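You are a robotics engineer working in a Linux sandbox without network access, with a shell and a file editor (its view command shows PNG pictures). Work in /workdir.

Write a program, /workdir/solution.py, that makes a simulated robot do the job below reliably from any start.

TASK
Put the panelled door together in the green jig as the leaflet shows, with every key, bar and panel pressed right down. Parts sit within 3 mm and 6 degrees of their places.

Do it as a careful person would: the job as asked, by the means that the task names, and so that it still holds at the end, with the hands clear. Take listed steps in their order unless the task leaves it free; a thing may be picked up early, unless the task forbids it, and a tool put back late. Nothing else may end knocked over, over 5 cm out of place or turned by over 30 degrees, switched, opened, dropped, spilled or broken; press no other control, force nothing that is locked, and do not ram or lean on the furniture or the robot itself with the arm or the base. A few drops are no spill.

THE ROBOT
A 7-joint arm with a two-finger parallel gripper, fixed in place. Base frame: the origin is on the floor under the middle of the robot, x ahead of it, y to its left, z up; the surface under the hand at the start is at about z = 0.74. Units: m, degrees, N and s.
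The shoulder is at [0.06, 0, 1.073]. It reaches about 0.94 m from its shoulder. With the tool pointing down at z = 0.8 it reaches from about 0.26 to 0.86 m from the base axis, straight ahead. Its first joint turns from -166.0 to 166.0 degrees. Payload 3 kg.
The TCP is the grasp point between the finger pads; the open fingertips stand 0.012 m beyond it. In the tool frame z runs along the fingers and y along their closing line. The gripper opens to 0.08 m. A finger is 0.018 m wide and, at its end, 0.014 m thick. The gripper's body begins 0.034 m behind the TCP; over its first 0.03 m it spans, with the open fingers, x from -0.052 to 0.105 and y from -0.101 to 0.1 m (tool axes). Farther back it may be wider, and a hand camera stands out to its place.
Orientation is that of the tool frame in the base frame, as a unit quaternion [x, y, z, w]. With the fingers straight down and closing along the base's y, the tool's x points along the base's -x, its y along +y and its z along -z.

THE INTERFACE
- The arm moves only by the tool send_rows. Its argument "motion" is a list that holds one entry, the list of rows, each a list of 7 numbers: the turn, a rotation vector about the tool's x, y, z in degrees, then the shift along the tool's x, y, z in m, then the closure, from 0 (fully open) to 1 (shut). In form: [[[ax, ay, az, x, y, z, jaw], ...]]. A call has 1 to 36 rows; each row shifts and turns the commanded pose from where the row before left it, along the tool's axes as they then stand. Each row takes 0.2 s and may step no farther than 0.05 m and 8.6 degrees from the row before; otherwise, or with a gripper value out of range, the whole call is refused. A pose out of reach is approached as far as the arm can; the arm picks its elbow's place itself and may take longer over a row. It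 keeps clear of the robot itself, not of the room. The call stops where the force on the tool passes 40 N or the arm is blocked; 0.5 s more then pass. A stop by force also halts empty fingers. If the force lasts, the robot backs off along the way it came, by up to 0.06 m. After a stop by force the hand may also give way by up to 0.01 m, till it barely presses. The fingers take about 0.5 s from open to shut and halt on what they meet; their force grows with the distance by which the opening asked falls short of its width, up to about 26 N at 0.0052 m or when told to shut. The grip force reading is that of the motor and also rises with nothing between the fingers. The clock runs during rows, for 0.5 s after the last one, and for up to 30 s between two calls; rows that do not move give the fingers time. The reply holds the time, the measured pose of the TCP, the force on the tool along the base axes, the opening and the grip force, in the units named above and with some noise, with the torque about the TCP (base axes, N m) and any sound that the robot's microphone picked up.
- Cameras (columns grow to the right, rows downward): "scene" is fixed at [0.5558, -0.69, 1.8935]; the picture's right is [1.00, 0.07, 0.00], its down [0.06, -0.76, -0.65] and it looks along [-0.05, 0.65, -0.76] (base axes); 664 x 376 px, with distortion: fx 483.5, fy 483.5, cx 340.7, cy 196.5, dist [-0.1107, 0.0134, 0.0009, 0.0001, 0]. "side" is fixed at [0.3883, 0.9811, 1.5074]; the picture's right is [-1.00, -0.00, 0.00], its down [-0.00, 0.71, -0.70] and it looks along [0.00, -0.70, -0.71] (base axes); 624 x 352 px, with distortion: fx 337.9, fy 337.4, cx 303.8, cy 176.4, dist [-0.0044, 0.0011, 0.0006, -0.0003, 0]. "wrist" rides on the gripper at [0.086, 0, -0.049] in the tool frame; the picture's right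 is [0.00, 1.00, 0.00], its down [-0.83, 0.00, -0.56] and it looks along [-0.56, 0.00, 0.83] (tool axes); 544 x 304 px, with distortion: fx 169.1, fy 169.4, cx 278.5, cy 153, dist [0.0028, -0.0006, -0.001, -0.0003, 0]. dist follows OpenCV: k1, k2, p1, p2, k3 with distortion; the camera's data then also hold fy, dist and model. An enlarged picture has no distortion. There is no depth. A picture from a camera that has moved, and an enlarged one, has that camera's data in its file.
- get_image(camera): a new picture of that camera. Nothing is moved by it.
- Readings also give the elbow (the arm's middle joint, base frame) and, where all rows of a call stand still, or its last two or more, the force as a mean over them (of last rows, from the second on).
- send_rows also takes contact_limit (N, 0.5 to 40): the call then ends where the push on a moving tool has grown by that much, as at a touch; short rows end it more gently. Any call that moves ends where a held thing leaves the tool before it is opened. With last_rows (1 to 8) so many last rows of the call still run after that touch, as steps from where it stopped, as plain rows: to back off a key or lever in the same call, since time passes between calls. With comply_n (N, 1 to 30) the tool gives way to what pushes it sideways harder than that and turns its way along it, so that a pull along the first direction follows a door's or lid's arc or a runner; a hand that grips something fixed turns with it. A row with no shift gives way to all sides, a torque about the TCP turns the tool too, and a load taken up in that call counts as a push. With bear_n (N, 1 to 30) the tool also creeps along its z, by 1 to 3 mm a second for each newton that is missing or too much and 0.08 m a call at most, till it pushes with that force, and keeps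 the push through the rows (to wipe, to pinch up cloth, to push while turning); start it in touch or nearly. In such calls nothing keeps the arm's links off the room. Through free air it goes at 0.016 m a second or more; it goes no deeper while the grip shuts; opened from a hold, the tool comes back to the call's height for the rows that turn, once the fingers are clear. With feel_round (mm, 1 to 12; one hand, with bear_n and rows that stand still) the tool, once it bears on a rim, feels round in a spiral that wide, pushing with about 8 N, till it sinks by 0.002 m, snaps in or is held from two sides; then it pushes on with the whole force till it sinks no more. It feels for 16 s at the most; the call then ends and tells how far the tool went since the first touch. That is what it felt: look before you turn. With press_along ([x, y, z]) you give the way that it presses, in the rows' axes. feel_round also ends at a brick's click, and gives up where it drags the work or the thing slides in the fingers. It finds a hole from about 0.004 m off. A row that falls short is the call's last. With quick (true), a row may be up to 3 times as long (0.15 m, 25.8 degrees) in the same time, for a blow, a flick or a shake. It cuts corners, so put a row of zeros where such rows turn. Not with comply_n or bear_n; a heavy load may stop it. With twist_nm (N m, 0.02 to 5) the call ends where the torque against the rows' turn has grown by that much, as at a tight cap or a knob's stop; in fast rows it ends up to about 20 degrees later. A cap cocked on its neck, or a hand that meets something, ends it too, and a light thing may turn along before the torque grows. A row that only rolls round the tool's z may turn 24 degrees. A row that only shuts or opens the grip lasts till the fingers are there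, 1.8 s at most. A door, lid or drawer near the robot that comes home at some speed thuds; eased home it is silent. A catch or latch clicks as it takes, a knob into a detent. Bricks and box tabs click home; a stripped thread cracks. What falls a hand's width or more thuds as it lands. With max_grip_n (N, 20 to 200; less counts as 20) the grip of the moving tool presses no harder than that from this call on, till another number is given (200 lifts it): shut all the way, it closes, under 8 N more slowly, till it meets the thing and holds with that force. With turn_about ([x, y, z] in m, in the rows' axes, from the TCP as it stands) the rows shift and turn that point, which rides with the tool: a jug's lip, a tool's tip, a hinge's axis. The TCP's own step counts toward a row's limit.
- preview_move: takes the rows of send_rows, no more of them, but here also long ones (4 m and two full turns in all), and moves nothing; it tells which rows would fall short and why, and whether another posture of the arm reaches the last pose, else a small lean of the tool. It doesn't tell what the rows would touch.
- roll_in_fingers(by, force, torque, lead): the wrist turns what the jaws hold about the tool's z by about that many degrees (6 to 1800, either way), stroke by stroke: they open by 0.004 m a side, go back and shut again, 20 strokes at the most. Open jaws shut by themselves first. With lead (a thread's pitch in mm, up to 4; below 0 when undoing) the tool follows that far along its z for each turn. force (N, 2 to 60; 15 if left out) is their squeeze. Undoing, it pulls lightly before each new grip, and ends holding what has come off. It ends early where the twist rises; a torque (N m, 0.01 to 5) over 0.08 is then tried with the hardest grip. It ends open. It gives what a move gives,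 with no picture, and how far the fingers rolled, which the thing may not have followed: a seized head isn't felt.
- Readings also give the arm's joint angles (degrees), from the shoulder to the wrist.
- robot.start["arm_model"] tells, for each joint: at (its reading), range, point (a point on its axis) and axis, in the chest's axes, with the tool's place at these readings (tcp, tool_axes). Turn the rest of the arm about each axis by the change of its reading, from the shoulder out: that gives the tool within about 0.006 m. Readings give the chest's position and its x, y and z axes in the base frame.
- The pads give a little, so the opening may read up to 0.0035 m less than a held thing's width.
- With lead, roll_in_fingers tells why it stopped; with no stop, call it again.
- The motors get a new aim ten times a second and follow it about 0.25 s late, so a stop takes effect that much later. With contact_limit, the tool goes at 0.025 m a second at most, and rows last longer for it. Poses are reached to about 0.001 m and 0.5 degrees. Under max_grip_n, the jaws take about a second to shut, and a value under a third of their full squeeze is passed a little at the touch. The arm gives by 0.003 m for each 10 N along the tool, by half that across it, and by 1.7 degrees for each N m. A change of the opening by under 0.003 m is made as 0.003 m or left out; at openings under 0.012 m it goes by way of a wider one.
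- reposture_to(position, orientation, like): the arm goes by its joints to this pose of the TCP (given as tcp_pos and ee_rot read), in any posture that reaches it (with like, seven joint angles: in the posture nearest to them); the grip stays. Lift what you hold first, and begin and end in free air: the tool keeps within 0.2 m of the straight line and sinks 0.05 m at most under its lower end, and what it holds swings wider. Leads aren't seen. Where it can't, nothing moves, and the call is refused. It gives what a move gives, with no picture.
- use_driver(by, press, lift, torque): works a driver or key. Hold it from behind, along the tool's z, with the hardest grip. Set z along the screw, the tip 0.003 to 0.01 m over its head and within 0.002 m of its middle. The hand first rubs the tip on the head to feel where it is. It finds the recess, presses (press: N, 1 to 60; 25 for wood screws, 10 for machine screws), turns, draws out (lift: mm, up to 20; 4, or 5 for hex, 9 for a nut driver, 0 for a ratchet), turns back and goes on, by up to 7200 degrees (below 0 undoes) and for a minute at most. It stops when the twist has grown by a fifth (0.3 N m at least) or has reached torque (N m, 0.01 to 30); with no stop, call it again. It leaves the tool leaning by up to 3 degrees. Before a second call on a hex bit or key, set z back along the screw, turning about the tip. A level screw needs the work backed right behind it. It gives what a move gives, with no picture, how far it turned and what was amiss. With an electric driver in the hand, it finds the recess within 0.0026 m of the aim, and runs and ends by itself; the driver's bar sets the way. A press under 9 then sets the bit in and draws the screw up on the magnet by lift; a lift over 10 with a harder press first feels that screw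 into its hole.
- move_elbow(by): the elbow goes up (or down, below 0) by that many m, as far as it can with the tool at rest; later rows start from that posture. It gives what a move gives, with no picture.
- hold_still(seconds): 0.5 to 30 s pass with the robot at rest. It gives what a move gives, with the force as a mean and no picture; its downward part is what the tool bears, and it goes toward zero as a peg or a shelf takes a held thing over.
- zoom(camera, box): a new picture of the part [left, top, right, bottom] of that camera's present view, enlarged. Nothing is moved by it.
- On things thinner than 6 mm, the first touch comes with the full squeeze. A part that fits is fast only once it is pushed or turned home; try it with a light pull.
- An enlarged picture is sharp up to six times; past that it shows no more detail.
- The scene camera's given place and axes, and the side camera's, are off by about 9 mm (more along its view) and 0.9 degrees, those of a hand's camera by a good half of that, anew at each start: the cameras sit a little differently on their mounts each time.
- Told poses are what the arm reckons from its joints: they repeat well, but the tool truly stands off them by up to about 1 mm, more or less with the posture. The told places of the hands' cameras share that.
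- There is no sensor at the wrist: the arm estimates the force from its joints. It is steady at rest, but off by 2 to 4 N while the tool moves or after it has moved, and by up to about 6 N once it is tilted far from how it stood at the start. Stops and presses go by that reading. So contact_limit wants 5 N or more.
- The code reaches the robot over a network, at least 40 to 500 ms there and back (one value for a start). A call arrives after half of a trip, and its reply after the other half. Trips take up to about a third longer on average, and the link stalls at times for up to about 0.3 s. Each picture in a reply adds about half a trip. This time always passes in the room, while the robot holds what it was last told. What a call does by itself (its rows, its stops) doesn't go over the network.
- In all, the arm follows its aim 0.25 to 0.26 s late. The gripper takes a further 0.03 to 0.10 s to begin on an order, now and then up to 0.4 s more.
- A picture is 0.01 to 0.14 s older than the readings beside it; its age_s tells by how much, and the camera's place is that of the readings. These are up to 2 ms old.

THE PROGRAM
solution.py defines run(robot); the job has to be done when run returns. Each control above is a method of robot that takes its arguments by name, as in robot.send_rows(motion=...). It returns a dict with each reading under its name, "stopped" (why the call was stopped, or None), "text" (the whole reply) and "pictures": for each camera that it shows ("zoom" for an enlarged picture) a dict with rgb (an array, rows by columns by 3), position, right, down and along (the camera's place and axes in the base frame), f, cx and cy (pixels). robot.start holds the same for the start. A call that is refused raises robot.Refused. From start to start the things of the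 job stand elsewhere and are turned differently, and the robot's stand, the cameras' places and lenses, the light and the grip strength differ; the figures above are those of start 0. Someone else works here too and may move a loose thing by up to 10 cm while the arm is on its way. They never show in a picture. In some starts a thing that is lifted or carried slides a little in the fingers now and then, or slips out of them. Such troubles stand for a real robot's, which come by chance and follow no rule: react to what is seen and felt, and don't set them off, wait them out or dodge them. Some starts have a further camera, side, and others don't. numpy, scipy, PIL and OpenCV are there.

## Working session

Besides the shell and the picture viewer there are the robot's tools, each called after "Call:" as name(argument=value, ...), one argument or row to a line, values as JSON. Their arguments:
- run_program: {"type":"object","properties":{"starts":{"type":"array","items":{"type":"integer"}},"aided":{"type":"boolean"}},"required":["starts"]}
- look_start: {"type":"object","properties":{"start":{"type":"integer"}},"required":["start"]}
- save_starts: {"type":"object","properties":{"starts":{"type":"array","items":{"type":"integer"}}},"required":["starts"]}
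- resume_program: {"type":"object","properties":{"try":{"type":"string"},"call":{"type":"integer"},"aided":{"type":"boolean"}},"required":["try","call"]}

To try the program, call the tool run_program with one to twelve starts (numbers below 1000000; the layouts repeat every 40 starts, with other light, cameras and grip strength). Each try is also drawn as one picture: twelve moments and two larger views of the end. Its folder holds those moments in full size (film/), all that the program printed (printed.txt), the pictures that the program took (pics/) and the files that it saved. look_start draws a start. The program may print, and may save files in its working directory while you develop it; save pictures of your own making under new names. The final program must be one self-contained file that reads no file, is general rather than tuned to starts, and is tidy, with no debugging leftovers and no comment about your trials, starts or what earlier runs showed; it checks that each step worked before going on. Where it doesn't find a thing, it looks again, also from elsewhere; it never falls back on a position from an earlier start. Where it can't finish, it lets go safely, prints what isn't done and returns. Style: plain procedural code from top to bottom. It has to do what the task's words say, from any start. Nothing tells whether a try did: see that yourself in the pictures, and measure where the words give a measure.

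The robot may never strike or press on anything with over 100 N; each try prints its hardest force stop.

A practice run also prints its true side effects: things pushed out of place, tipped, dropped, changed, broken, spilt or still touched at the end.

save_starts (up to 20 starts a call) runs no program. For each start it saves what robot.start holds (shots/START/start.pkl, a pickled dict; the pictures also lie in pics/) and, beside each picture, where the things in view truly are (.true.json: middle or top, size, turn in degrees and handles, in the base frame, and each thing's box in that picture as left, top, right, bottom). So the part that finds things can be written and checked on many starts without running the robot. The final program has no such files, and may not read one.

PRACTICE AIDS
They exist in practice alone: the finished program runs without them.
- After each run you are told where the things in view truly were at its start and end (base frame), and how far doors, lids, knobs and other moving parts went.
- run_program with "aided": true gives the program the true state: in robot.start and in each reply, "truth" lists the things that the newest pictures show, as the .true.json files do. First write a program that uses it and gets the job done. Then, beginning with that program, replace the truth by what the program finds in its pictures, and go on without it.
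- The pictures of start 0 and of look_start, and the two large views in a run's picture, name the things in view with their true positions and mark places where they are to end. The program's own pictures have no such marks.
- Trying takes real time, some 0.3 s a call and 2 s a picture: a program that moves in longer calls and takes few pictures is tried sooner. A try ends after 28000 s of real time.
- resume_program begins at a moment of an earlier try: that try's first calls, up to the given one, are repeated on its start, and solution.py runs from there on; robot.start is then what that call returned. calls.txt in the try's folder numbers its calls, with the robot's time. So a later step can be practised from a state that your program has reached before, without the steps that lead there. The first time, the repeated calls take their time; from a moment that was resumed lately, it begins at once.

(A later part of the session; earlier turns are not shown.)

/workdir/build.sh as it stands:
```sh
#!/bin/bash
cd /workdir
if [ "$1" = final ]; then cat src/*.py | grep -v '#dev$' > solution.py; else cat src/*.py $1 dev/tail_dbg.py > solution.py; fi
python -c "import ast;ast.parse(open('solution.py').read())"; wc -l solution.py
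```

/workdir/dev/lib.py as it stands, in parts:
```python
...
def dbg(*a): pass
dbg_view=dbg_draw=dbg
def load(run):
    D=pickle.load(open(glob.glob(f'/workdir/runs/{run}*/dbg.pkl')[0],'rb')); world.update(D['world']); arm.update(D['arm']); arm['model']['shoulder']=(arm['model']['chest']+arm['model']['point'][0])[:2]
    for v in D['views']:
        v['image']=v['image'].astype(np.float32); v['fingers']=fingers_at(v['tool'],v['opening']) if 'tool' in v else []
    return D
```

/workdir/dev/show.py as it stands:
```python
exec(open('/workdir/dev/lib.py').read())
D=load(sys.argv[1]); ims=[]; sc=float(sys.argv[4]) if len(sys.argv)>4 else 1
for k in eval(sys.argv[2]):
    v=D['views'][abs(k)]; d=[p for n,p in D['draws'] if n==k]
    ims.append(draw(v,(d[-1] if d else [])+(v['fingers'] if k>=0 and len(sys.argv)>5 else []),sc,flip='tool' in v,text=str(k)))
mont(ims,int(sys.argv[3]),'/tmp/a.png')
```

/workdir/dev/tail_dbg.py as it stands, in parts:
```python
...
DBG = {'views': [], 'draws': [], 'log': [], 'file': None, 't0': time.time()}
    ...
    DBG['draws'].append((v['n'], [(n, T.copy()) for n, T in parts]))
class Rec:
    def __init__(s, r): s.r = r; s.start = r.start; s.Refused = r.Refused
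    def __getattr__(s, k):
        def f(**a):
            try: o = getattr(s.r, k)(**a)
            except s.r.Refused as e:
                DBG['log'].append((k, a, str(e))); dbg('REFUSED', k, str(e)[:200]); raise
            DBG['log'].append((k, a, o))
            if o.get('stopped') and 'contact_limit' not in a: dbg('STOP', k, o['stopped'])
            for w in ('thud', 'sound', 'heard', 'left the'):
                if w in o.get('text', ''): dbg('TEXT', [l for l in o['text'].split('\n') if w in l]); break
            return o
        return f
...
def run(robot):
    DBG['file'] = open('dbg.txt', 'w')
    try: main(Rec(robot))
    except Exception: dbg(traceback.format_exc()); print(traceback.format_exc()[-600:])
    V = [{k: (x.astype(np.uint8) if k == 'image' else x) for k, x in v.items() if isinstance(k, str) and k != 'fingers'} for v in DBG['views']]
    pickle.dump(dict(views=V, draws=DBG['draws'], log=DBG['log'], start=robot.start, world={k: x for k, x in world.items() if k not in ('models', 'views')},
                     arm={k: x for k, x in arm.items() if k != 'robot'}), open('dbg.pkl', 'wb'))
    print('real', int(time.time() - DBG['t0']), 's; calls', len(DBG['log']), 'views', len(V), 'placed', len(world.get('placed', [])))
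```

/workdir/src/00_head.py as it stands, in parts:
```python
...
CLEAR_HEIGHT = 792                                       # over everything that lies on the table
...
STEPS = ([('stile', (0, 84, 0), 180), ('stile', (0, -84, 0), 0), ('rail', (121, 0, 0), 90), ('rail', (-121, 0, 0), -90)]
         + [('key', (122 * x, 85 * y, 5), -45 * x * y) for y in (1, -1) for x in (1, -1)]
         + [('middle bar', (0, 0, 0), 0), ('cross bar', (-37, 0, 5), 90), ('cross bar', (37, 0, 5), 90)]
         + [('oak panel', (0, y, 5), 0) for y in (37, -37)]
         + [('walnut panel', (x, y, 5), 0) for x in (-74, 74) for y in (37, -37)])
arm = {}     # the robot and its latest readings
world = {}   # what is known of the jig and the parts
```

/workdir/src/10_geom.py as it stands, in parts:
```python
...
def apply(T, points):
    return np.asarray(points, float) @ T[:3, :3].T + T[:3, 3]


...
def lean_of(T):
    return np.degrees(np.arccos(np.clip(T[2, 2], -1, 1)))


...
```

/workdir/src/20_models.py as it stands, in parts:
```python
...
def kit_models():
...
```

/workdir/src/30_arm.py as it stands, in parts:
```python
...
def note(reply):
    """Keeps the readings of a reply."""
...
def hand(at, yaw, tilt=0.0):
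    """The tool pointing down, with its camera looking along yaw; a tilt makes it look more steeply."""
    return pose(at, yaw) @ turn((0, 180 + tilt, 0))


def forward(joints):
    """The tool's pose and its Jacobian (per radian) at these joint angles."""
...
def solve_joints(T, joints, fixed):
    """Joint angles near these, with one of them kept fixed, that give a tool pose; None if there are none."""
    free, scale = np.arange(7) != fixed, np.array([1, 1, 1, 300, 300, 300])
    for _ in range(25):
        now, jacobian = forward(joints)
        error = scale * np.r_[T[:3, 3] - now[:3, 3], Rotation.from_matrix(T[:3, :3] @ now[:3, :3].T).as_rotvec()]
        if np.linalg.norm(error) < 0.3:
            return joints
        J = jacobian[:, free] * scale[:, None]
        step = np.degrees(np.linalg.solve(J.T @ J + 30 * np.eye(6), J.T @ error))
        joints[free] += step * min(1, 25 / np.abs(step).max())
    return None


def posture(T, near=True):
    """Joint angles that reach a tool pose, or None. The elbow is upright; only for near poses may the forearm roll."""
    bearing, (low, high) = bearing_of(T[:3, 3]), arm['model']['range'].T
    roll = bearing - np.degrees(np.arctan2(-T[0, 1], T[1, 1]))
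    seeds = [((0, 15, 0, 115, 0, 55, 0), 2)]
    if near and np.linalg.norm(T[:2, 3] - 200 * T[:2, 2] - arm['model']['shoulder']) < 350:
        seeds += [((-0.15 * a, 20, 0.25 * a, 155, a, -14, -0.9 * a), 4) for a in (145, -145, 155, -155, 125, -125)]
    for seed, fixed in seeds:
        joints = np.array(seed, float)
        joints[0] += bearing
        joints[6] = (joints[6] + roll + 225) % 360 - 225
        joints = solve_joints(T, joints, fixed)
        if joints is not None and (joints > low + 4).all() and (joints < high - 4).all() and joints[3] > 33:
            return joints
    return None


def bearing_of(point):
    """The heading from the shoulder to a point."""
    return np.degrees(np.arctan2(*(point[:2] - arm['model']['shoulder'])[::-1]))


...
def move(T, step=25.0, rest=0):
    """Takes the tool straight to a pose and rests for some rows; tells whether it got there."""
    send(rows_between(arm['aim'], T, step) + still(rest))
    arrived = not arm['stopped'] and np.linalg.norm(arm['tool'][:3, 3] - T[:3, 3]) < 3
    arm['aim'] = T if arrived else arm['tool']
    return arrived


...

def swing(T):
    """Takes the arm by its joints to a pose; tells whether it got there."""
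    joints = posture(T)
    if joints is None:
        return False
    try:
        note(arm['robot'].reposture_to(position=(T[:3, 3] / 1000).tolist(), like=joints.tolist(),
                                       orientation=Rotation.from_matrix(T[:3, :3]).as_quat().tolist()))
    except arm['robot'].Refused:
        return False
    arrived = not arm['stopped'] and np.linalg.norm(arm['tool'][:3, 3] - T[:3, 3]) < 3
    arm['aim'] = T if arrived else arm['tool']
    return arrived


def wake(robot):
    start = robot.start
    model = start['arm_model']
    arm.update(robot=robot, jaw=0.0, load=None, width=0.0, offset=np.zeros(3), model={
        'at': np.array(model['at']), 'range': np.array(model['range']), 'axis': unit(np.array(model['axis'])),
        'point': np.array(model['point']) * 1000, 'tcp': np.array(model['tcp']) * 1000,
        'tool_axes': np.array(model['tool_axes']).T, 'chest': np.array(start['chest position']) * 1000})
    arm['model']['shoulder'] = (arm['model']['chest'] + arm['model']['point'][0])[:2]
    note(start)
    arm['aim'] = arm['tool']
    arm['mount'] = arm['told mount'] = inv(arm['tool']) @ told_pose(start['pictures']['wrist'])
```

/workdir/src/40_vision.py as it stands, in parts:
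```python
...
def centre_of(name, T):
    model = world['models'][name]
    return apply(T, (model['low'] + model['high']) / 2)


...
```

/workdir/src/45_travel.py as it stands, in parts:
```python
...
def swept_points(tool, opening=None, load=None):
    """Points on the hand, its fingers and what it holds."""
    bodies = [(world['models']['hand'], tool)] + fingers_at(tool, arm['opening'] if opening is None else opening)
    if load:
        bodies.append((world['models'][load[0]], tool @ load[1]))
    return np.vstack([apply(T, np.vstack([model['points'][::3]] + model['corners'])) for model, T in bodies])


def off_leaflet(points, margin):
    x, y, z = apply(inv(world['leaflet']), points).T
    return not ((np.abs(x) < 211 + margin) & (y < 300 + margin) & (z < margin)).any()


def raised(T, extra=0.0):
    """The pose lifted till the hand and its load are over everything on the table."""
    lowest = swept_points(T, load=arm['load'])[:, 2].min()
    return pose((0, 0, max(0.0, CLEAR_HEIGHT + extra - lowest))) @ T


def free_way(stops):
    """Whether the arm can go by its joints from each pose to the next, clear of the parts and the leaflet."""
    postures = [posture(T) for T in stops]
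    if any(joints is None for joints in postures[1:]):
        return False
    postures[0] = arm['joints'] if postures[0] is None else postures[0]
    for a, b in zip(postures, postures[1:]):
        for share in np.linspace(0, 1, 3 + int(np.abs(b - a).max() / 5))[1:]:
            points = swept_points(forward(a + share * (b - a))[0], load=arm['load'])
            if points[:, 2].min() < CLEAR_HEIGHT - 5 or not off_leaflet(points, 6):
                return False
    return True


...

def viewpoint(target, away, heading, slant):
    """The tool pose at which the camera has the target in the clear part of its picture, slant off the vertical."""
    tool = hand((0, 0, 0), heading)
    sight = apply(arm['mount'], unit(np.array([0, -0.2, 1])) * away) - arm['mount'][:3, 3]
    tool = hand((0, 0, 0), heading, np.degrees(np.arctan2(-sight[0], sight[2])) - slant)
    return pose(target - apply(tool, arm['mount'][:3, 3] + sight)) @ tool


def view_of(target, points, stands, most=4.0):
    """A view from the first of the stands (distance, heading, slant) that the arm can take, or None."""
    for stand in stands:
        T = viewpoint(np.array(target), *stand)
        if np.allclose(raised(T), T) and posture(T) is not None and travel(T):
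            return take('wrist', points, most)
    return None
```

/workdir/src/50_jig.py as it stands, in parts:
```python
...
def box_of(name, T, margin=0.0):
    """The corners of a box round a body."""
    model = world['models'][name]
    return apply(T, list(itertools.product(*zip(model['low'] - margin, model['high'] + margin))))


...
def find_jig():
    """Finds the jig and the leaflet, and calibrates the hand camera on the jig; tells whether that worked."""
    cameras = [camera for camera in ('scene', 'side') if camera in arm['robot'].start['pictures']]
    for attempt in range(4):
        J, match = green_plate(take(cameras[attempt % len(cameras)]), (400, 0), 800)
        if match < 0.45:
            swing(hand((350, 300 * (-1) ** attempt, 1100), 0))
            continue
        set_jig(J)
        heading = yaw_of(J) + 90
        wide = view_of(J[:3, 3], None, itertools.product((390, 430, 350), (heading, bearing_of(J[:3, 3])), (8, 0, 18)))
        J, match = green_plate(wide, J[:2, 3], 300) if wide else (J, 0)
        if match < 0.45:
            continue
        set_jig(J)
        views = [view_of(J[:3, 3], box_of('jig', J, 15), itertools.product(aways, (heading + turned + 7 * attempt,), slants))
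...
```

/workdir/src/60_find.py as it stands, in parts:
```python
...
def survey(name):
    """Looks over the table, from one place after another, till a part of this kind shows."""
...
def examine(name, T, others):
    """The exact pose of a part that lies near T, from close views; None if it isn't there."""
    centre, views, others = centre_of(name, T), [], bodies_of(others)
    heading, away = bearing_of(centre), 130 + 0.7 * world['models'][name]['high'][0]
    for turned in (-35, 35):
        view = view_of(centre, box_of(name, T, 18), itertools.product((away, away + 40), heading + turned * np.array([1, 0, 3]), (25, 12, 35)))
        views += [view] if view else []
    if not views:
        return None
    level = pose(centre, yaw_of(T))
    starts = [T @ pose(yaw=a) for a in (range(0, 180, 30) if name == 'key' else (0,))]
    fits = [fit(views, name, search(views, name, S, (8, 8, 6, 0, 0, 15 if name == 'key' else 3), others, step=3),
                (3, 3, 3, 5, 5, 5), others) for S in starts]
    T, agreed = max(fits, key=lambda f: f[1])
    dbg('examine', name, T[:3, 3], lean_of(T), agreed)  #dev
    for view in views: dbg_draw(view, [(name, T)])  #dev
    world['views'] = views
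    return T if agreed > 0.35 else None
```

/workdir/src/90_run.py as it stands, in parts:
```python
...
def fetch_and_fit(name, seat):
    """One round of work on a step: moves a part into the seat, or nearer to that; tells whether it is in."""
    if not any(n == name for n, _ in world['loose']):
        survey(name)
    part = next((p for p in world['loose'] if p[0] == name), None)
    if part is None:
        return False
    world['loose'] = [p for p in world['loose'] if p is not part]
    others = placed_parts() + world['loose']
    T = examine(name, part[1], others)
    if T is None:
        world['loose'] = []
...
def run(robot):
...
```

```bash
cd /workdir && python - <<'E'
p='src/30_arm.py'; s=open(p).read()
a=s.index('def swing(T):'); b=s.index('def wake')
s=s[:a]+'''def swing(T, joints, splits=2):
    """Takes the arm by its joints to a pose, in shorter swings if need be; tells whether it got there."""
    try:
        note(arm['robot'].reposture_to(position=(T[:3, 3] / 1000).tolist(), like=joints.tolist(),
                                       orientation=Rotation.from_matrix(T[:3, :3]).as_quat().tolist()))
    except arm['robot'].Refused:
        halfway = (arm['joints'] + joints) / 2
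        return splits > 0 and swing(forward(halfway)[0], halfway, splits - 1) and swing(T, joints, splits - 1)
    arrived = not arm['stopped'] and np.linalg.norm(arm['tool'][:3, 3] - T[:3, 3]) < 3
    arm['aim'] = T if arrived else arm['tool']
    return arrived


'''+s[b:]
s=s.replace("def posture(T, near=True):","def posture(T):").replace("if near and np.linalg","if np.linalg")
open(p,'w').write(s)
p='src/45_travel.py'; s=open(p).read()
a=s.index('def free_way'); b=s.index('def viewpoint')
s=s[:a]+'''def free_way(postures):
    """Whether the arm can go by its joints from each posture to the next, clear of the parts and the leaflet."""
    for a, b in zip(postures, postures[1:]):
        for share in np.linspace(0, 1, 3 + int(np.abs(b - a).max() / 5))[1:]:
            points = swept_points(forward(a + share * (b - a))[0], load=arm['load'])
            if points[:, 2].min() < CLEAR_HEIGHT - 6 or not off_leaflet(points, 6):
                return False
    return True


def travel(T):
    """Takes the tool up, across and down to a pose; tells whether it got there."""
    for extra, detour in itertools.product((0, 12, 30, 70), (False, True)):
        start, end = raised(arm['aim'], extra), raised(T, extra)
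        front = end.copy()
        front[:2, 3] = apply(world['jig'], (0, -50, 0))[:2]
        stops = [front, end] if detour else [end]
        postures = [posture(stop) for stop in stops]
        if any(joints is None for joints in postures):
            continue
        if start[2, 3] > arm['aim'][2, 3] + 1 and not move(start, 12) and arm['stopped']:
            return False
        if free_way([arm['joints']] + postures):
            return all(swing(*stop) for stop in zip(stops, postures)) and (end[2, 3] < T[2, 3] + 0.5 or move(T, 10))
    return False


'''+s[b:]
s=s.replace('''        T = viewpoint(np.array(target), *stand)
        if np.allclose(raised(T), T) and posture(T) is not None and travel(T):''','''        T = viewpoint(np.array(target), *stand)
        joints = posture(T)
        if joints is not None and abs(joints[2]) < 1 and np.allclose(raised(T), T) and travel(T):''')
open(p,'w').write(s)
p='src/50_jig.py'; s=open(p).read()
s=s.replace("""            swing(hand((350, 300 * (-1) ** attempt, 1100), 0))
""","""            aside = hand((350, 300 * (-1) ** attempt, 1100), 0)
            swing(aside, posture(aside))
""")
open(p,'w').write(s)
p='src/60_find.py'; s=open(p).read()
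s=s.replace("heading + turned * np.array([1, 0, 3]), (25, 12, 35)))","heading + turned * np.array([1, 4, 2.5, 0]), (25, 12, 35)))")
open(p,'w').write(s)
p='src/90_run.py'; s=open(p).read()
s=s.replace('''    wake(robot)
    world.update(models=kit_models(), placed=[], loose=[], spots=[])
    if not find_jig():
        print('Not done: the jig was not found.')
        return
    for name, at, yaw in STEPS:
        dbg('=====', name, at)  #dev
''','''    wake(robot)
    world.update(models=kit_models(), placed=[], loose=[], spots=[])
    if not find_jig():
        print('Not done: the jig was not found.')
        return
    assemble()


def assemble():
    for name, at, yaw in STEPS[len(world['placed']):]:
        dbg('=====', name, at)  #dev
''').replace('''    """One round of work on a step: moves a part into the seat, or nearer to that; tells whether it is in."""
''','''    """One round of work on a step: moves a part into the seat, or nearer to that; tells whether it is in."""
    dbg_snap()  #dev
''')
open(p,'w').write(s)
p='dev/tail_dbg.py'; s=open(p).read()
s=s.replace("class Rec:",'''def dbg_snap():
    import copy
    n = DBG.get('base', 0) + sum(not isinstance(o, str) for _, _, o in DBG['log'])
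    DBG.setdefault('snaps', {})[n] = copy.deepcopy(({k: x for k, x in world.items() if k not in ('models', 'views')}, {k: x for k, x in arm.items() if k != 'robot'}))
    dbg('-- call', n)
def resume(robot, name, n):
    D = pickle.load(open('/workdir/runs/%s/dbg.pkl' % name, 'rb')); DBG['base'] = n
    w, a = D['snaps'][n]; robot.start = D['start']
    world.update(w, models=kit_models()); arm.update(a, robot=robot)
class Rec:''').replace("dict(views=V,","dict(views=V, snaps=DBG.get('snaps'),")
open(p,'w').write(s)
E
cat > resume.sh <<'E'
#!/bin/bash
# usage: resume.sh TRY CALL [python statement]
cd /workdir
printf "\n\ndef run(robot):\n    resume(robot, '$1', $2)\n    ${3:-assemble()}\n" > /tmp/tail_resume.py
./build.sh /tmp/tail_resume.py
E
chmod +x resume.sh; sed -i 's/^dbg_view=dbg_draw=dbg/dbg_view=dbg_draw=dbg_snap=dbg/' dev/lib.py; ./build.sh
```

```text
1339 solution.py
```

Call:
run_program(
  starts=[32],
)

```text
start 32: the program ran to its end; ended at 855 s after 460 calls; force stops 0; side effects: none; picture: runs/015_start32/film.png
truly, at the start (base frame, m): long mitred stile middle [0.436, 0.342, 0.757], turned 3.0 degrees; short mitred rail middle [0.485, 0.208, 0.757], turned 3.0 degrees; short cross bar middle [0.419, -0.35, 0.754], turned 5.0 degrees; long mitred stile middle [0.439, 0.274, 0.757], turned 3.0 degrees; short mitred rail middle [0.489, 0.14, 0.757], turned 3.0 degrees; short cross bar middle [0.423, -0.39, 0.754], turned 5.0 degrees; long middle bar middle [0.435, -0.305, 0.757], turned 5.0 degrees; walnut panel middle [0.333, -0.507, 0.758], turned -85.0 degrees; walnut panel middle [0.483, -0.493, 0.758], turned -85.0 degrees; oak panel middle [0.408, -0.5, 0.758], turned -85.0 degrees; oak panel middle [0.567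, -0.411, 0.758], turned -85.0 degrees; walnut panel middle [0.557, -0.486, 0.758], turned -85.0 degrees; walnut panel middle [0.317, -0.436, 0.758], turned -85.0 degrees; butterfly key middle [0.304, 0.192, 0.76], turned -97.0 degrees; butterfly key middle [0.307, 0.136, 0.76], turned -89.0 degrees; butterfly key middle [0.349, 0.195, 0.76], turned -81.0 degrees
truly, at the end (base frame, m): long mitred stile middle [0.381, -0.09, 0.763], turned -90.0 degrees; short mitred rail middle [0.466, 0.031, 0.763], turned 180.0 degrees; short cross bar middle [0.465, -0.053, 0.774], turned 0.0 degrees; long mitred stile middle [0.55, -0.09, 0.763], turned 90.0 degrees; short mitred rail middle [0.466, -0.211, 0.763], turned 0.0 degrees; short cross bar middle [0.435, 0.342, 0.754], turned -2.0 degrees; long middle bar middle [0.466, -0.09, 0.763], turned 90.0 degrees; walnut panel middle [0.333, -0.507, 0.758], turned -85.0 degrees; walnut panel middle [0.483, -0.493, 0.758], turned -85.0 degrees; oak panel middle [0.408, -0.5, 0.758], turned -85.0 degrees; oak panel middle [0.567, -0.411, 0.758], turned -85.0 degrees; walnut panel middle [0.557, -0.486, 0.758], turned -85.0 degrees; walnut panel middle [0.317, -0.436, 0.758], turned -85.0 degrees; butterfly key middle [0.551, 0.032, 0.771], turned -44.0 degrees; butterfly key middle [0.551, -0.212, 0.771], turned 47.0 degrees; butterfly key middle [0.381, 0.031, 0.771], turned -134.0 degrees
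Not done: cross bar
real 710 s; calls 460 views 112 placed 9
```

```bash
cd /workdir && grep -v "steer\|load free" runs/015_start32/dbg.txt | sed -n '/===== key/,$p' | cut -c1-260 | head -220
```

```text
155|v39 ===== key (122, 85, 5)
155|v39 -- call 155
159|v41 examine key [306.69 136.55 748.61] 0.51 0.70
159|v41 plan fit [   0.      0.     26.5  -127.28  127.28    0.  ] (24, 10)
162|v42 last look [306.83 136.54 747.72] 0.26 0.68
165|v42 feel 14.84 short -0.72 [ 0.5 -0.1  1.8] None
166|v42 grip 23.00 [ 0.48 -0.25  0.32 -0.11 -0.12 -0.06] [0.4 0.1 1.8]
166|v42 roomiest [-0.19  0.11  0.44]
168|v42 REFUSED reposture_to it found no way there; nothing moved
169|v42 REFUSED reposture_to it found no way there; nothing moved
174|v43 load 0.53 [-0.25  0.22 -0.38 -0.06  0.31  0.04]
176|v44 load 0.53 [ 0.02  0.05 -0.04 -0.01  0.09 -0.01]
176|v44 door [-0.33  0.14  0.05 -0.    0.   -0.01]
182|v44 feel 16.34 short 1.47 [-0.1  1.8  4.9] None
182|v44 left 0.14 [-0.38 -0.07 -0.13 -0.01  0.02 -0.17]
183|v45 load 0.04 [-0.   -0.02 -0.01 -0.02  0.01  0.02]
183|v45 off [0.27 0.35 0.14]
188|v45 feel 29 short 14.04 [0.3 2.1 2.6] stopped in row 17: the force on the tool
189|v45 press [0.04]
191|v46 door [0.73 0.85 0.78 0.78 0.49] last [ 0.01  0.04  0.   -0.    0.   -0.  ]
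191|v46 ===== key (-122, 85, 5)
191|v46 -- call 189
195|v48 examine key [303.85 192.47 748.39] 0.78 0.75
195|v48 plan fit [   0.      0.     26.5  -127.28  127.28    0.  ] (24, 10)
198|v49 last look [303.86 192.49 748.26] 0.73 0.67
201|v49 feel 14.80 short -0.46 [1.8 0.8 1.2] None
202|v49 grip 23.00 [-0.64 -0.01  0.36  0.22 -0.13  0.18] [1.7 0.8 1.3]
202|v49 roomiest [ 0.12 -0.01  0.91]
204|v49 REFUSED reposture_to it found no way there; nothing moved
205|v49 REFUSED reposture_to it found no way there; nothing moved
210|v50 load 0.44 [-2.17 -0.03  1.47  0.04 -0.3   0.04]
212|v51 load 0.38 [ 0.2   0.11 -0.08  0.01 -0.05 -0.  ]
212|v51 door [-0.09 -0.18 -0.11 -0.   -0.    0.  ]
218|v51 feel 16.40 short 12.91 [0.5 0.8 0.5] stopped in row 9: the force on the tool 
219|v51 STOP send_rows stopped in row 2: it sank and bears again, or is held from two sides; the commanded pose is now the measured one
219|v51 feel round [  0.3   1.  -13. ] [0.  0.5 2.2] stopped in row 2: it sank and bears again, or is held from two sides; the commanded pose is now the measured one allow a turn about the tool's z of: [200.0, -210.0]
the tool went since the first touch: [0.0002, 0.0009, -0.0129]
chest position: [-0.0, -0.0001, 1.073]
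chest axes: [[1.0, 0.0, 0.0], [0.0, 1.0, 0.0], [0.0, 0.0, 1.0]]
stopped in row 2: it sank and bears again, or is held from two sides; the commanded pose is now the measured one
219|v51 left -1.50 [-1.01  1.    1.49  0.13 -0.59  0.17]
220|v52 load 0.00 [-0.36  0.15 -0.01 -0.06  0.02  0.07]
220|v52 off [0.28 1.61 1.58]
225|v52 feel 29 short 13.83 [-0.3  0.2  4.5] stopped in row 17: the force on the tool
226|v52 press [-0.17]
228|v53 door [0.75 0.86 0.78 0.74 0.54 0.55] last [-0.   -0.02 -0.    0.   -0.    0.  ]
228|v53 ===== key (122, -85, 5)
228|v53 -- call 224
232|v55 examine key [351.84 139.17 748.37] 0.79 0.78
232|v55 plan fit [   0.      0.     26.5  -127.28  127.28    0.  ] (24, 10)
235|v56 last look [352.03 139.08 747.94] 0.72 0.75
238|v56 feel 14.77 short -0.24 [0.3 0.7 2.6] None
239|v56 grip 23.00 [ 0.11 -0.1   0.14  0.11  0.02  0.2 ] [0.4 0.7 2.6]
239|v56 roomiest [0.05 0.14 0.48]
242|v57 load 0.48 [-0.22  0.32  0.01 -0.11 -0.02  0.05]
244|v58 load 0.47 [-0.23  0.02  0.16 -0.01  0.01  0.  ]
244|v58 door [ 0.35 -0.21  0.    0.   -0.01 -0.01]
250|v58 feel 16.80 short 1.50 [ 1.1 -0.5  4.4] None
250|v58 left -0.30 [ 0.13 -0.65  0.3   0.04 -0.02 -0.28]
251|v59 load 0.00 [-0.02  0.01 -0.01 -0.03  0.08  0.03]
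251|v59 off [0.45 0.62 0.31]
256|v59 feel 29 short 14.14 [ 1.6 -0.1  0.7] stopped in row 17: the force on the tool
257|v59 press [0.14]
259|v60 door [0.73 0.69 0.78 0.8  0.51 0.54 0.48] last [ 0.03 -0.11  0.    0.    0.   -0.  ]
259|v60 ===== key (-122, -85, 5)
259|v60 -- call 255
263|v62 examine key [348.79 195.1  747.92] 0.73 0.82
263|v62 plan fit [  0.     0.    26.5  127.28 127.28  -0.  ] (24, 10)
266|v63 last look [348.74 194.93 747.98] 0.61 0.66
269|v63 feel 14.78 short -0.18 [0.  0.4 2.8] None
270|v63 grip 23.00 [ 0.23  0.11  0.38 -0.23 -0.02 -0.1 ] [0.1 0.2 3. ]
270|v63 roomiest [ 0.35 -0.02  0.91]
273|v64 load 0.56 [ 0.23  0.15  0.05 -0.03  0.07  0.01]
275|v65 load 0.52 [-0.01  0.05  0.01  0.01  0.16 -0.02]
275|v65 door [-0.88 -0.25  0.04  0.   -0.01 -0.03]
278|v65 feel 17.60 short 1.51 [0.5 0.  2.3] stopped in row 12: the force on the tool
278|v65 left -0.10 [-0.58  0.16  0.1   0.04  0.06 -0.08]
279|v66 load 0.14 [-0.02 -0.   -0.01  0.03  0.11 -0.04]
279|v66 off [0.54 0.31 0.11]
284|v66 feel 29 short 14.02 [2.8 1.4 0.4] stopped in row 15: the force on the tool
285|v66 press [0.02]
287|v67 door [0.71 0.7  0.78 0.57 0.5  0.55 0.52 0.43] last [ 0.04 -0.08 -0.    0.    0.    0.01]
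287|v67 ===== middle bar (0, 0, 0)
287|v67 -- call 283
289|v68 rated middle bar 0.71/0.86 0.26/0.63 0.24/0.55 0.24/0.42 0.09/0.69
289|v68 rated cross bar 0.73/1.00 0.62/1.07 0.27/0.65 0.46/0.30 0.18/0.46 0.22/0.29
289|v68 rated oak panel 0.88/0.67 0.83/0.65 0.73/0.29 0.80/0.25 0.67/0.22 0.67/0.22
289|v68 rated walnut panel 0.80/0.92 0.73/0.96 0.67/0.89 0.53/0.91 0.44/0.22
293|v70 examine middle bar [ 434.79 -303.55  748.28] 2.18 0.86
293|v70 plan fit [  0.   0.  19.   0. 180.   0.] (11.5, 10)
296|v71 last look [ 434.74 -303.65  748.15] 1.97 0.77
299|v71 feel 15 short 0.35 [1.3 0.8 0.2] None
300|v71 grip 11.20 [ 0.14  0.06 -0.35 -0.12  0.11 -0.04] [1.4 0.8 0.2]
300|v71 roomiest [-0.26 -0.14  0.08]
303|v72 load 0.78 [ 0.04  0.31  0.02 -0.16  0.15  0.12]
305|v73 load 0.77 [ 0.05  0.04 -0.02 -0.11  0.11 -0.06]
305|v73 door [-0.34 -0.01 -0.03 -0.   -0.   -0.01]
309|v73 feel 16.87 short 4.93 [-2.  -1.  12.5] None
309|v73 left 3.07 [ 0.52 -0.06 -3.07  0.17  0.02 -0.03]
310|v74 load 0.81 [ 0.08 -0.01 -0.06 -0.02  0.06  0.05]
310|v74 off [0.65 0.2  3.34]
315|v74 feel 29 short 13.98 [0.6 1.8 1.2] stopped in row 16: the force on the tool
319|v74 feel 29 short 14.32 [2.2 0.7 1.4] stopped in row 16: the force on the tool
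323|v74 feel 29 short 14.04 [ 0.9 -0.8  0.9] stopped in row 16: the force on the tool
324|v74 press [-0.02  0.32  0.04]
327|v75 door [0.71 0.7  0.   0.   0.52 0.59 0.54 0.48 0.68] last [-0.03  0.02  0.    0.    0.    0.04]
327|v75 ===== cross bar (-37, 0, 5)
327|v75 -- call 323
331|v77 examine cross bar [ 419.02 -349.39  748.17] 3.20 0.83
331|v77 plan fit [-19.    0.   14.5   0.  180.    0. ] (11.5, 10)
334|v78 last look [ 419.02 -349.41  748.1 ] 3.27 0.76
337|v78 feel 15 short 0.30 [2.3 0.2 0.9] None
338|v78 grip 11.20 [ 0.21  0.1  -0.29  0.06  0.09  0.06] [2.2 0.4 0.9]
338|v78 roomiest [0.2  0.05 0.05]
341|v79 load 0.73 [-0.1   0.23  0.02 -0.    0.12  0.46]
343|v80 load 0.68 [-0.13  0.09  0.03 -0.   -0.28  0.11]
343|v80 door [-0.02 -0.22  0.03 -0.   -0.01  0.01]
349|v80 feel 16.60 short 1.40 [ 1.8 -0.3  3.8] None
349|v80 left -0.20 [-0.51 -0.18  0.2  -0.15 -0.35 -0.1 ]
350|v81 load 0.87 [ 1.57  0.41 -2.37  0.    0.01 -0.13]
350|v81 off [1.25 0.55 2.93]
355|v81 feel 29 short 14.07 [2.5 1.6 1.2] stopped in row 16: the force on the tool
359|v81 feel 29 short 14.16 [-1.6 -0.3  7.4] stopped in row 16: the force on the tool
363|v81 feel 29 short 14.07 [1.2 0.8 0.9] stopped in row 16: the force on the tool
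364|v81 press [0.07 0.16 0.07]
367|v82 door [0.69 0.68 0.   0.   0.58 0.56 0.6  0.49 0.63 0.  ] last [-0.    0.41  0.   -0.   -0.    0.02]
367|v82 -- call 363
371|v84 examine cross bar [466.09 -51.52 760.13] 4.39 0.68
371|v84 plan fit [-19.    0.   14.5   0.  180.    0. ] (11.5, 10)
374|v85 last look [465.87 -51.46 760.21] 4.59 0.33
377|v85 feel 15 short 0.38 [2.2 0.5 1. ] None
378|v85 grip 11.50 [-0.46 -0.06 -0.08 -0.11  0.    0.04] [ 1.5 -0.3  4.3]
378|v85 roomiest [0.22 0.05 0.06]
379|v85 STOP send_rows stopped in row 3: the held thing left the tool; the commanded pose is now the measured one
379|v85 TEXT ['stopped in row 3: the held thing left the tool; the commanded pose is now the measured one']
379|v85 -- call 375
381|v86 rated middle bar 
381|v86 rated cross bar 0.37/0.80 0.29/0.65 0.30/0.30 0.31/0.29 0.26/0.30 0.16/0.47
381|v86 rated oak panel 0.87/0.67 0.84/0.66 0.84/0.29 0.80/0.25 0.69/0.22 0.67/0.22
381|v86 rated walnut panel 0.84/0.96 0.80/0.92 0.69/0.89 0.54/0.90 0.41/0.23
385|v88 examine cross bar [ 423.01 -389.19  747.24] 3.34 0.77
385|v88 plan fit [-19.    0.   14.5   0.  180.    0. ] (11.5, 10)
388|v89 last look [ 423.23 -389.22  747.09] 3.45 0.72
391|v89 feel 15 short 0.42 [1.4 0.5 0.9] None
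392|v89 grip 11.20 [-0.5   0.3  -0.4  -0.    0.21 -0.05] [ 1.1 -0.5  0.9]
392|v89 roomiest [0.22 0.05 0.06]
395|v90 load 0.79 [-0.31  0.03 -0.14  0.03 -0.03  0.21]
397|v91 load 0.79 [-0.03 -0.   -0.12  0.01 -0.3   0.03]
397|v91 door [ 0.09  0.08  0.02  0.01 -0.    0.01]
399|v91 feel 23.41 short 23.61 [2.6 0.3 0.5] stopped in row 6: the force on the tool 
400|v91 feel round [-0.1  3.3 -0.9] [ 1.4 -0.3  7. ] None 36.0
joint angles: [-8.1, 12.4, 0.6, 156.5, -0.8, 11.5, -6.1]
elbow: [0.2072, -0.0202, 1.3641]
joints allow a turn about the tool's z of: [170.0, -250.0]
the tool went since the first touch: [-0.0002, 0.0033, -0.0005]
chest position: [-0.0001, -0.0001, 1.073]
chest axes: [[1.0, 0.0, 0.0001], [0.0, 1.0, 0.0], [-0.0001, 0.0, 1.0]]
400|v91 left 21.21 [  0.22   3.22 -21.21   0.07  -0.19   0.61]
401|v92 load 0.81 [ 0.02 -0.04 -0.05  0.01 -0.04 -0.23]
401|v92 off [ 0.27  3.49 21.91]
404|v93 load 0.79 [-0.02 -0.01 -0.02 -0.03 -0.09  0.06]
404|v93 door [ 0.19 -0.06  0.07 -0.   -0.    0.03]
406|v93 feel 22.73 short 22.93 [1.5 0.7 5.7] stopped in row 7: the force on the tool 
407|v93 feel round [-0.5  3.4 -0.4] [-0.3 -0.5  7.4] None 36.3
joint angles: [-7.4, 12.5, 0.2, 156.3, -1.1, 11.8, -5.7]
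elbow: [0.2081, -0.0189, 1.3641]
joints allow a turn about the tool's z of: [170.0, -250.0]
the tool went since the first touch: [-0.0007, 0.0036, -0.0003]
chest position: [-0.0002, -0.0001, 1.073]
chest axes: [[1.0, 0.0, 0.0002], [0.0, 1.0, 0.0], [-0.0002, 0.0, 1.0]]
407|v93 left 21.03 [ -0.02   4.4  -21.03   0.16  -0.09   0.46]
408|v94 load 0.79 [ 0.03  0.1  -0.04  0.04 -0.   -0.07]
408|v94 off [ 0.47  4.88 21.61]
411|v95 load 0.74 [ 0.05  0.   -0.06  0.01  0.02  0.06]
411|v95 door [ 0.17 -0.16 -0.09  0.   -0.01  0.02]
413|v95 feel 22.99 short 23.29 [0.5 0.6 4.8] stopped in row 7: the force on the tool 
414|v95 feel round [-1.7  2.1 -0.6] [-1.3 -1.   8.5] None : 36.1
joint angles: [-8.3, 12.6, 0.8, 156.2, -0.6, 12.1, -8.3]
elbow: [0.2081, -0.02, 1.3641]
joints allow a turn about the tool's z of: [170.0, -250.0]
the tool went since the first touch: [-0.0019, 0.0025, -0.0004]
chest position: [-0.0002, -0.0001, 1.073]
chest axes: [[1.0, 0.0, 0.0002], [0.0, 1.0, 0.0], [-0.0002, 0.0, 1.0]]
414|v95 left 21.19 [  0.94   2.82 -21.18  -0.12   0.27  -1.4 ]
415|v96 load 0.77 [ 0.07  0.05 -0.04 -0.01  0.05  0.19]
415|v96 off [ 0.78  5.08 21.59]
418|v97 load 0.82 [ 0.04 -0.11 -0.34 -0.   -0.18 -0.01]
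418|v97 door [ 0.19 -0.32 -0.11 -0.   -0.    0.01]
420|v97 feel 22.69 short 21.29 [2.8 0.1 0. ] stopped in row 8: the force on the tool 
421|v97 feel round [-1.8 -2.9 -1.5] [4.1 0.4 7.2] None rasp_force: 36.1
joint angles: [-8.4, 13.2, 0.1, 156.1, -0.4, 11.4, -7.3]
elbow: [0.211, -0.022, 1.362]
joints allow a turn about the tool's z of: [170.0, -250.0]
the tool went since the first touch: [-0.0012, -0.0031, -0.0004]
chest position: [-0.0, -0.0001, 1.073]
chest axes: [[1.0, 0.0, 0.0], [0.0, 1.0, 0.0], [0.0, 0.0, 1.0]]
421|v97 left 18.29 [  1.08  -2.79 -18.28  -0.04  -0.09   0.62]
422|v98 load 0.64 [ 0.27  0.02 -3.84  0.02 -0.11  0.18]
422|v98 off [ 1.06  4.32 22.84]
425|v99 load 0.40 [ 0.05  0.56 -1.82  0.03 -0.01 -0.22]
426|v99 feel 42.49 short 0.42 [2.1 0.3 0.2] None
427|v99 feel 6.50 short 5.12 [ 1.2 -0.6  1.8] stopped in row 5: the force on the tool 
429|v99 -- call 425
432|v100 rated middle bar 
432|v100 rated cross bar 0.28/0.65 0.43/0.30 0.40/0.30 0.21/0.47 0.21/0.29 0.11/0.39
432|v100 rated oak panel 0.88/0.68 0.83/0.66 0.83/0.29 0.79/0.25 0.69/0.22 0.68/0.22
432|v100 rated walnut panel 0.83/0.99 0.79/0.92 0.68/0.89 0.56/0.91 0.40/0.23
436|v102 examine cross bar [ 654.8  -258.98  744.37] 0.81 0.39
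436|v102 plan None None None
436|v102 -- call 432
441|v104 examine cross bar [ 660.2  -252.73  736.65] 3.08 0.39
441|v104 plan None None None
441|v104 -- call 437
447|v106 examine cross bar [ 662.01 -253.71  733.72] 2.40 0.41
447|v106 plan None None None
447|v106 -- call 443
453|v108 examine cross bar [ 663.76 -251.75  731.4 ] 1.46 0.34
453|v108 -- call 449
455|v109 rated middle bar 
455|v109 rated cross bar 0.32/0.65 0.45/0.30 0.40/0.30 0.31/0.29 0.16/0.46 0.12/0.39
```

```bash
cd /workdir && grep "load" runs/015_start32/dbg.txt | sed -n '25,48p'| cut -c1-120; OMP_NUM_THREADS=1 python dev/show.py 015 "[50,51,-51,57,-82,-80]" 2 1.3
```

```text
174|v43 load free 0.56 [ 0.15  0.28 -0.61 -0.09  0.7   0.03]
174|v43 load 0.53 [-0.25  0.22 -0.38 -0.06  0.31  0.04]
176|v44 load free 0.54 [ 0.22  0.07 -0.15  0.01  0.3  -0.02]
176|v44 load 0.53 [ 0.02  0.05 -0.04 -0.01  0.09 -0.01]
183|v45 load free 0.03 [ 0.13 -0.04 -0.08 -0.04  0.04  0.02]
183|v45 load 0.04 [-0.   -0.02 -0.01 -0.02  0.01  0.02]
210|v50 load free 0.45 [-1.73 -0.02  1.22  0.01 -0.97  0.2 ]
210|v50 load 0.44 [-2.17 -0.03  1.47  0.04 -0.3   0.04]
212|v51 load free 0.52 [ 1.9   0.38 -1.05 -0.05  0.12  0.03]
212|v51 load 0.38 [ 0.2   0.11 -0.08  0.01 -0.05 -0.  ]
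220|v52 load free 0.03 [ 4.56  0.36 -2.82 -0.09  1.39  0.11]
220|v52 load 0.00 [-0.36  0.15 -0.01 -0.06  0.02  0.07]
242|v57 load free 0.49 [-0.69  0.33  0.27 -0.14  0.05  0.06]
242|v57 load 0.48 [-0.22  0.32  0.01 -0.11 -0.02  0.05]
244|v58 load free 0.44 [-1.81 -0.17  1.05  0.07 -0.41  0.08]
244|v58 load 0.47 [-0.23  0.02  0.16 -0.01  0.01  0.  ]
251|v59 load free 0.00 [-0.01  0.01 -0.02 -0.04  0.21  0.03]
251|v59 load 0.00 [-0.02  0.01 -0.01 -0.03  0.08  0.03]
273|v64 load free 0.47 [-1.52 -0.16  1.03 -0.   -0.58  0.21]
273|v64 load 0.56 [ 0.23  0.15  0.05 -0.03  0.07  0.01]
275|v65 load free 0.40 [-1.93 -0.21  1.08  0.16 -0.26  0.05]
275|v65 load 0.52 [-0.01  0.05  0.01  0.01  0.16 -0.02]
279|v66 load free 0.14 [ 0.15  0.02 -0.11  0.07  0.38 -0.05]
279|v66 load 0.14 [-0.02 -0.   -0.01  0.03  0.11 -0.04]
```

View /tmp/a.png

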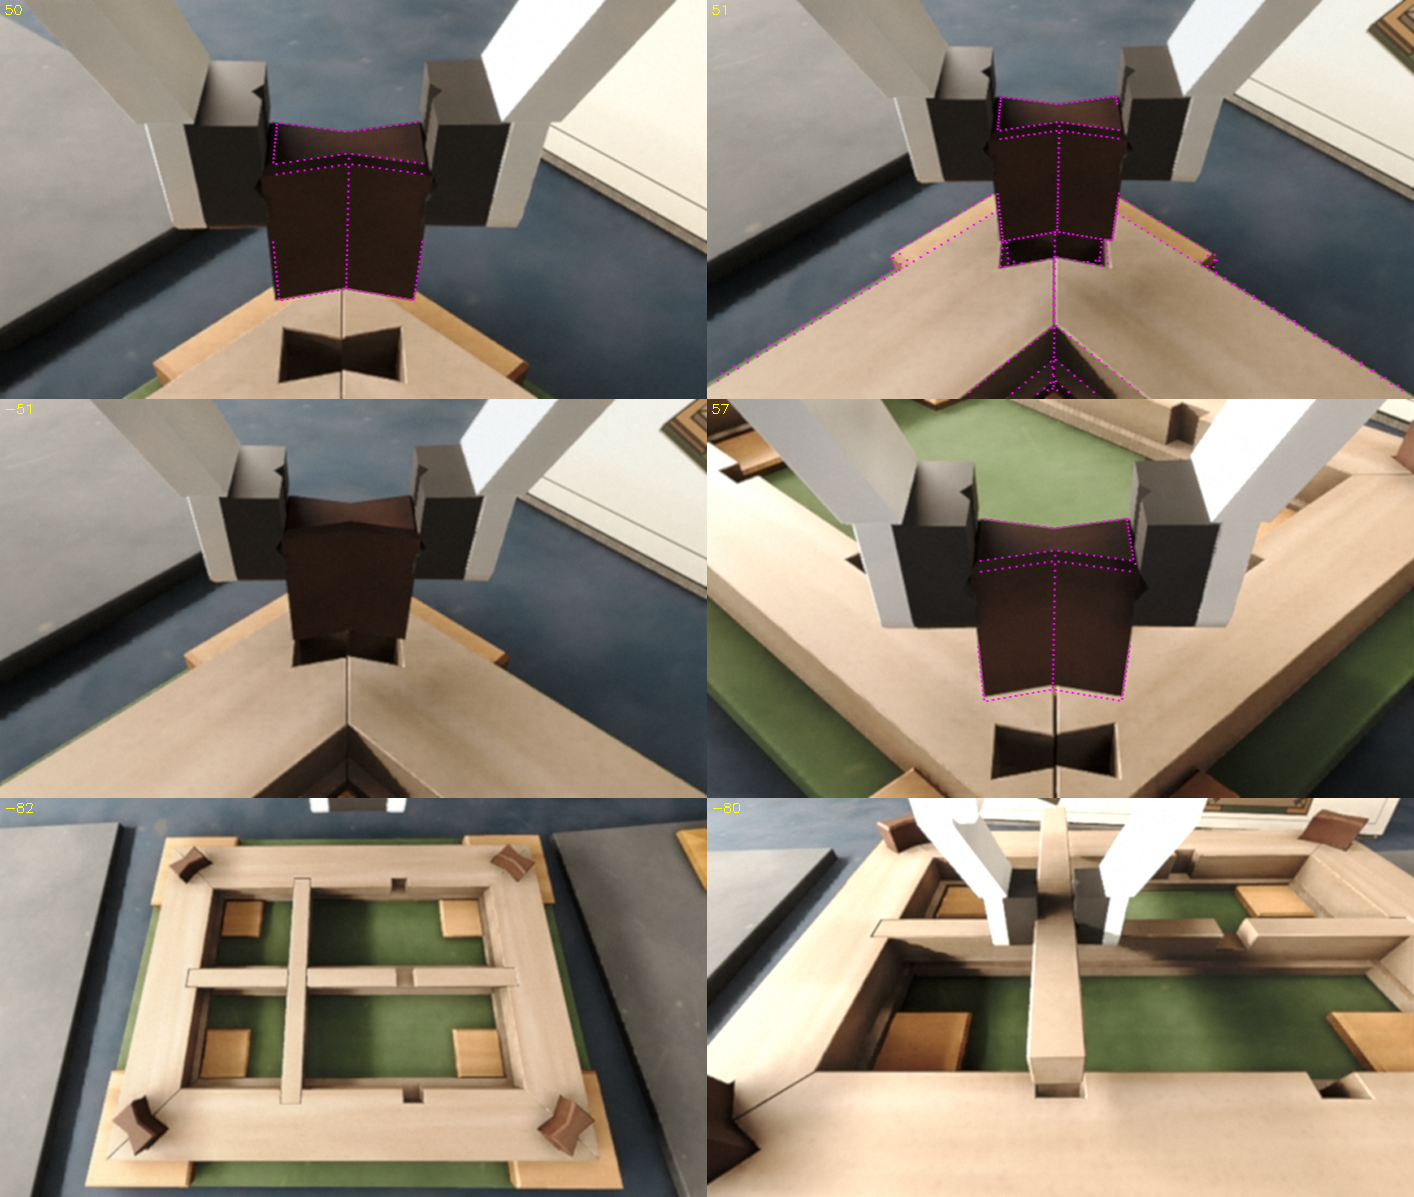

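```bash
cd /workdir && cat > dev/tail_exp4.py <<'E'

def run(robot):
    wake(robot); world.update(models=kit_models(), placed=[], loose=[], spots=[])
    if not find_jig(): return
    world['shots'] = []
    for first in ('key', 'oak panel'):
        survey(first)
    for name, T in world['loose']:
        centre, views = centre_of(name, T), []
        if name in ('key', 'stile') or lean_of(T) > 5:
            heading, away = bearing_of(centre), 130 + 0.7 * world['models'][name]['high'][0]
            for turned in (-35, 35):
                view = view_of(centre, box_of(name, T, 18), itertools.product((away, away + 40), heading + turned * np.array([1, 4, 2.5, 0]), (25, 12, 35)))
                views += [view['n']] if view else []
            world['shots'].append((name, T, views)); dbg(name, T[:3, 3], views)
E
./build.sh dev/tail_exp4.py
```

```text
1354 solution.py
```

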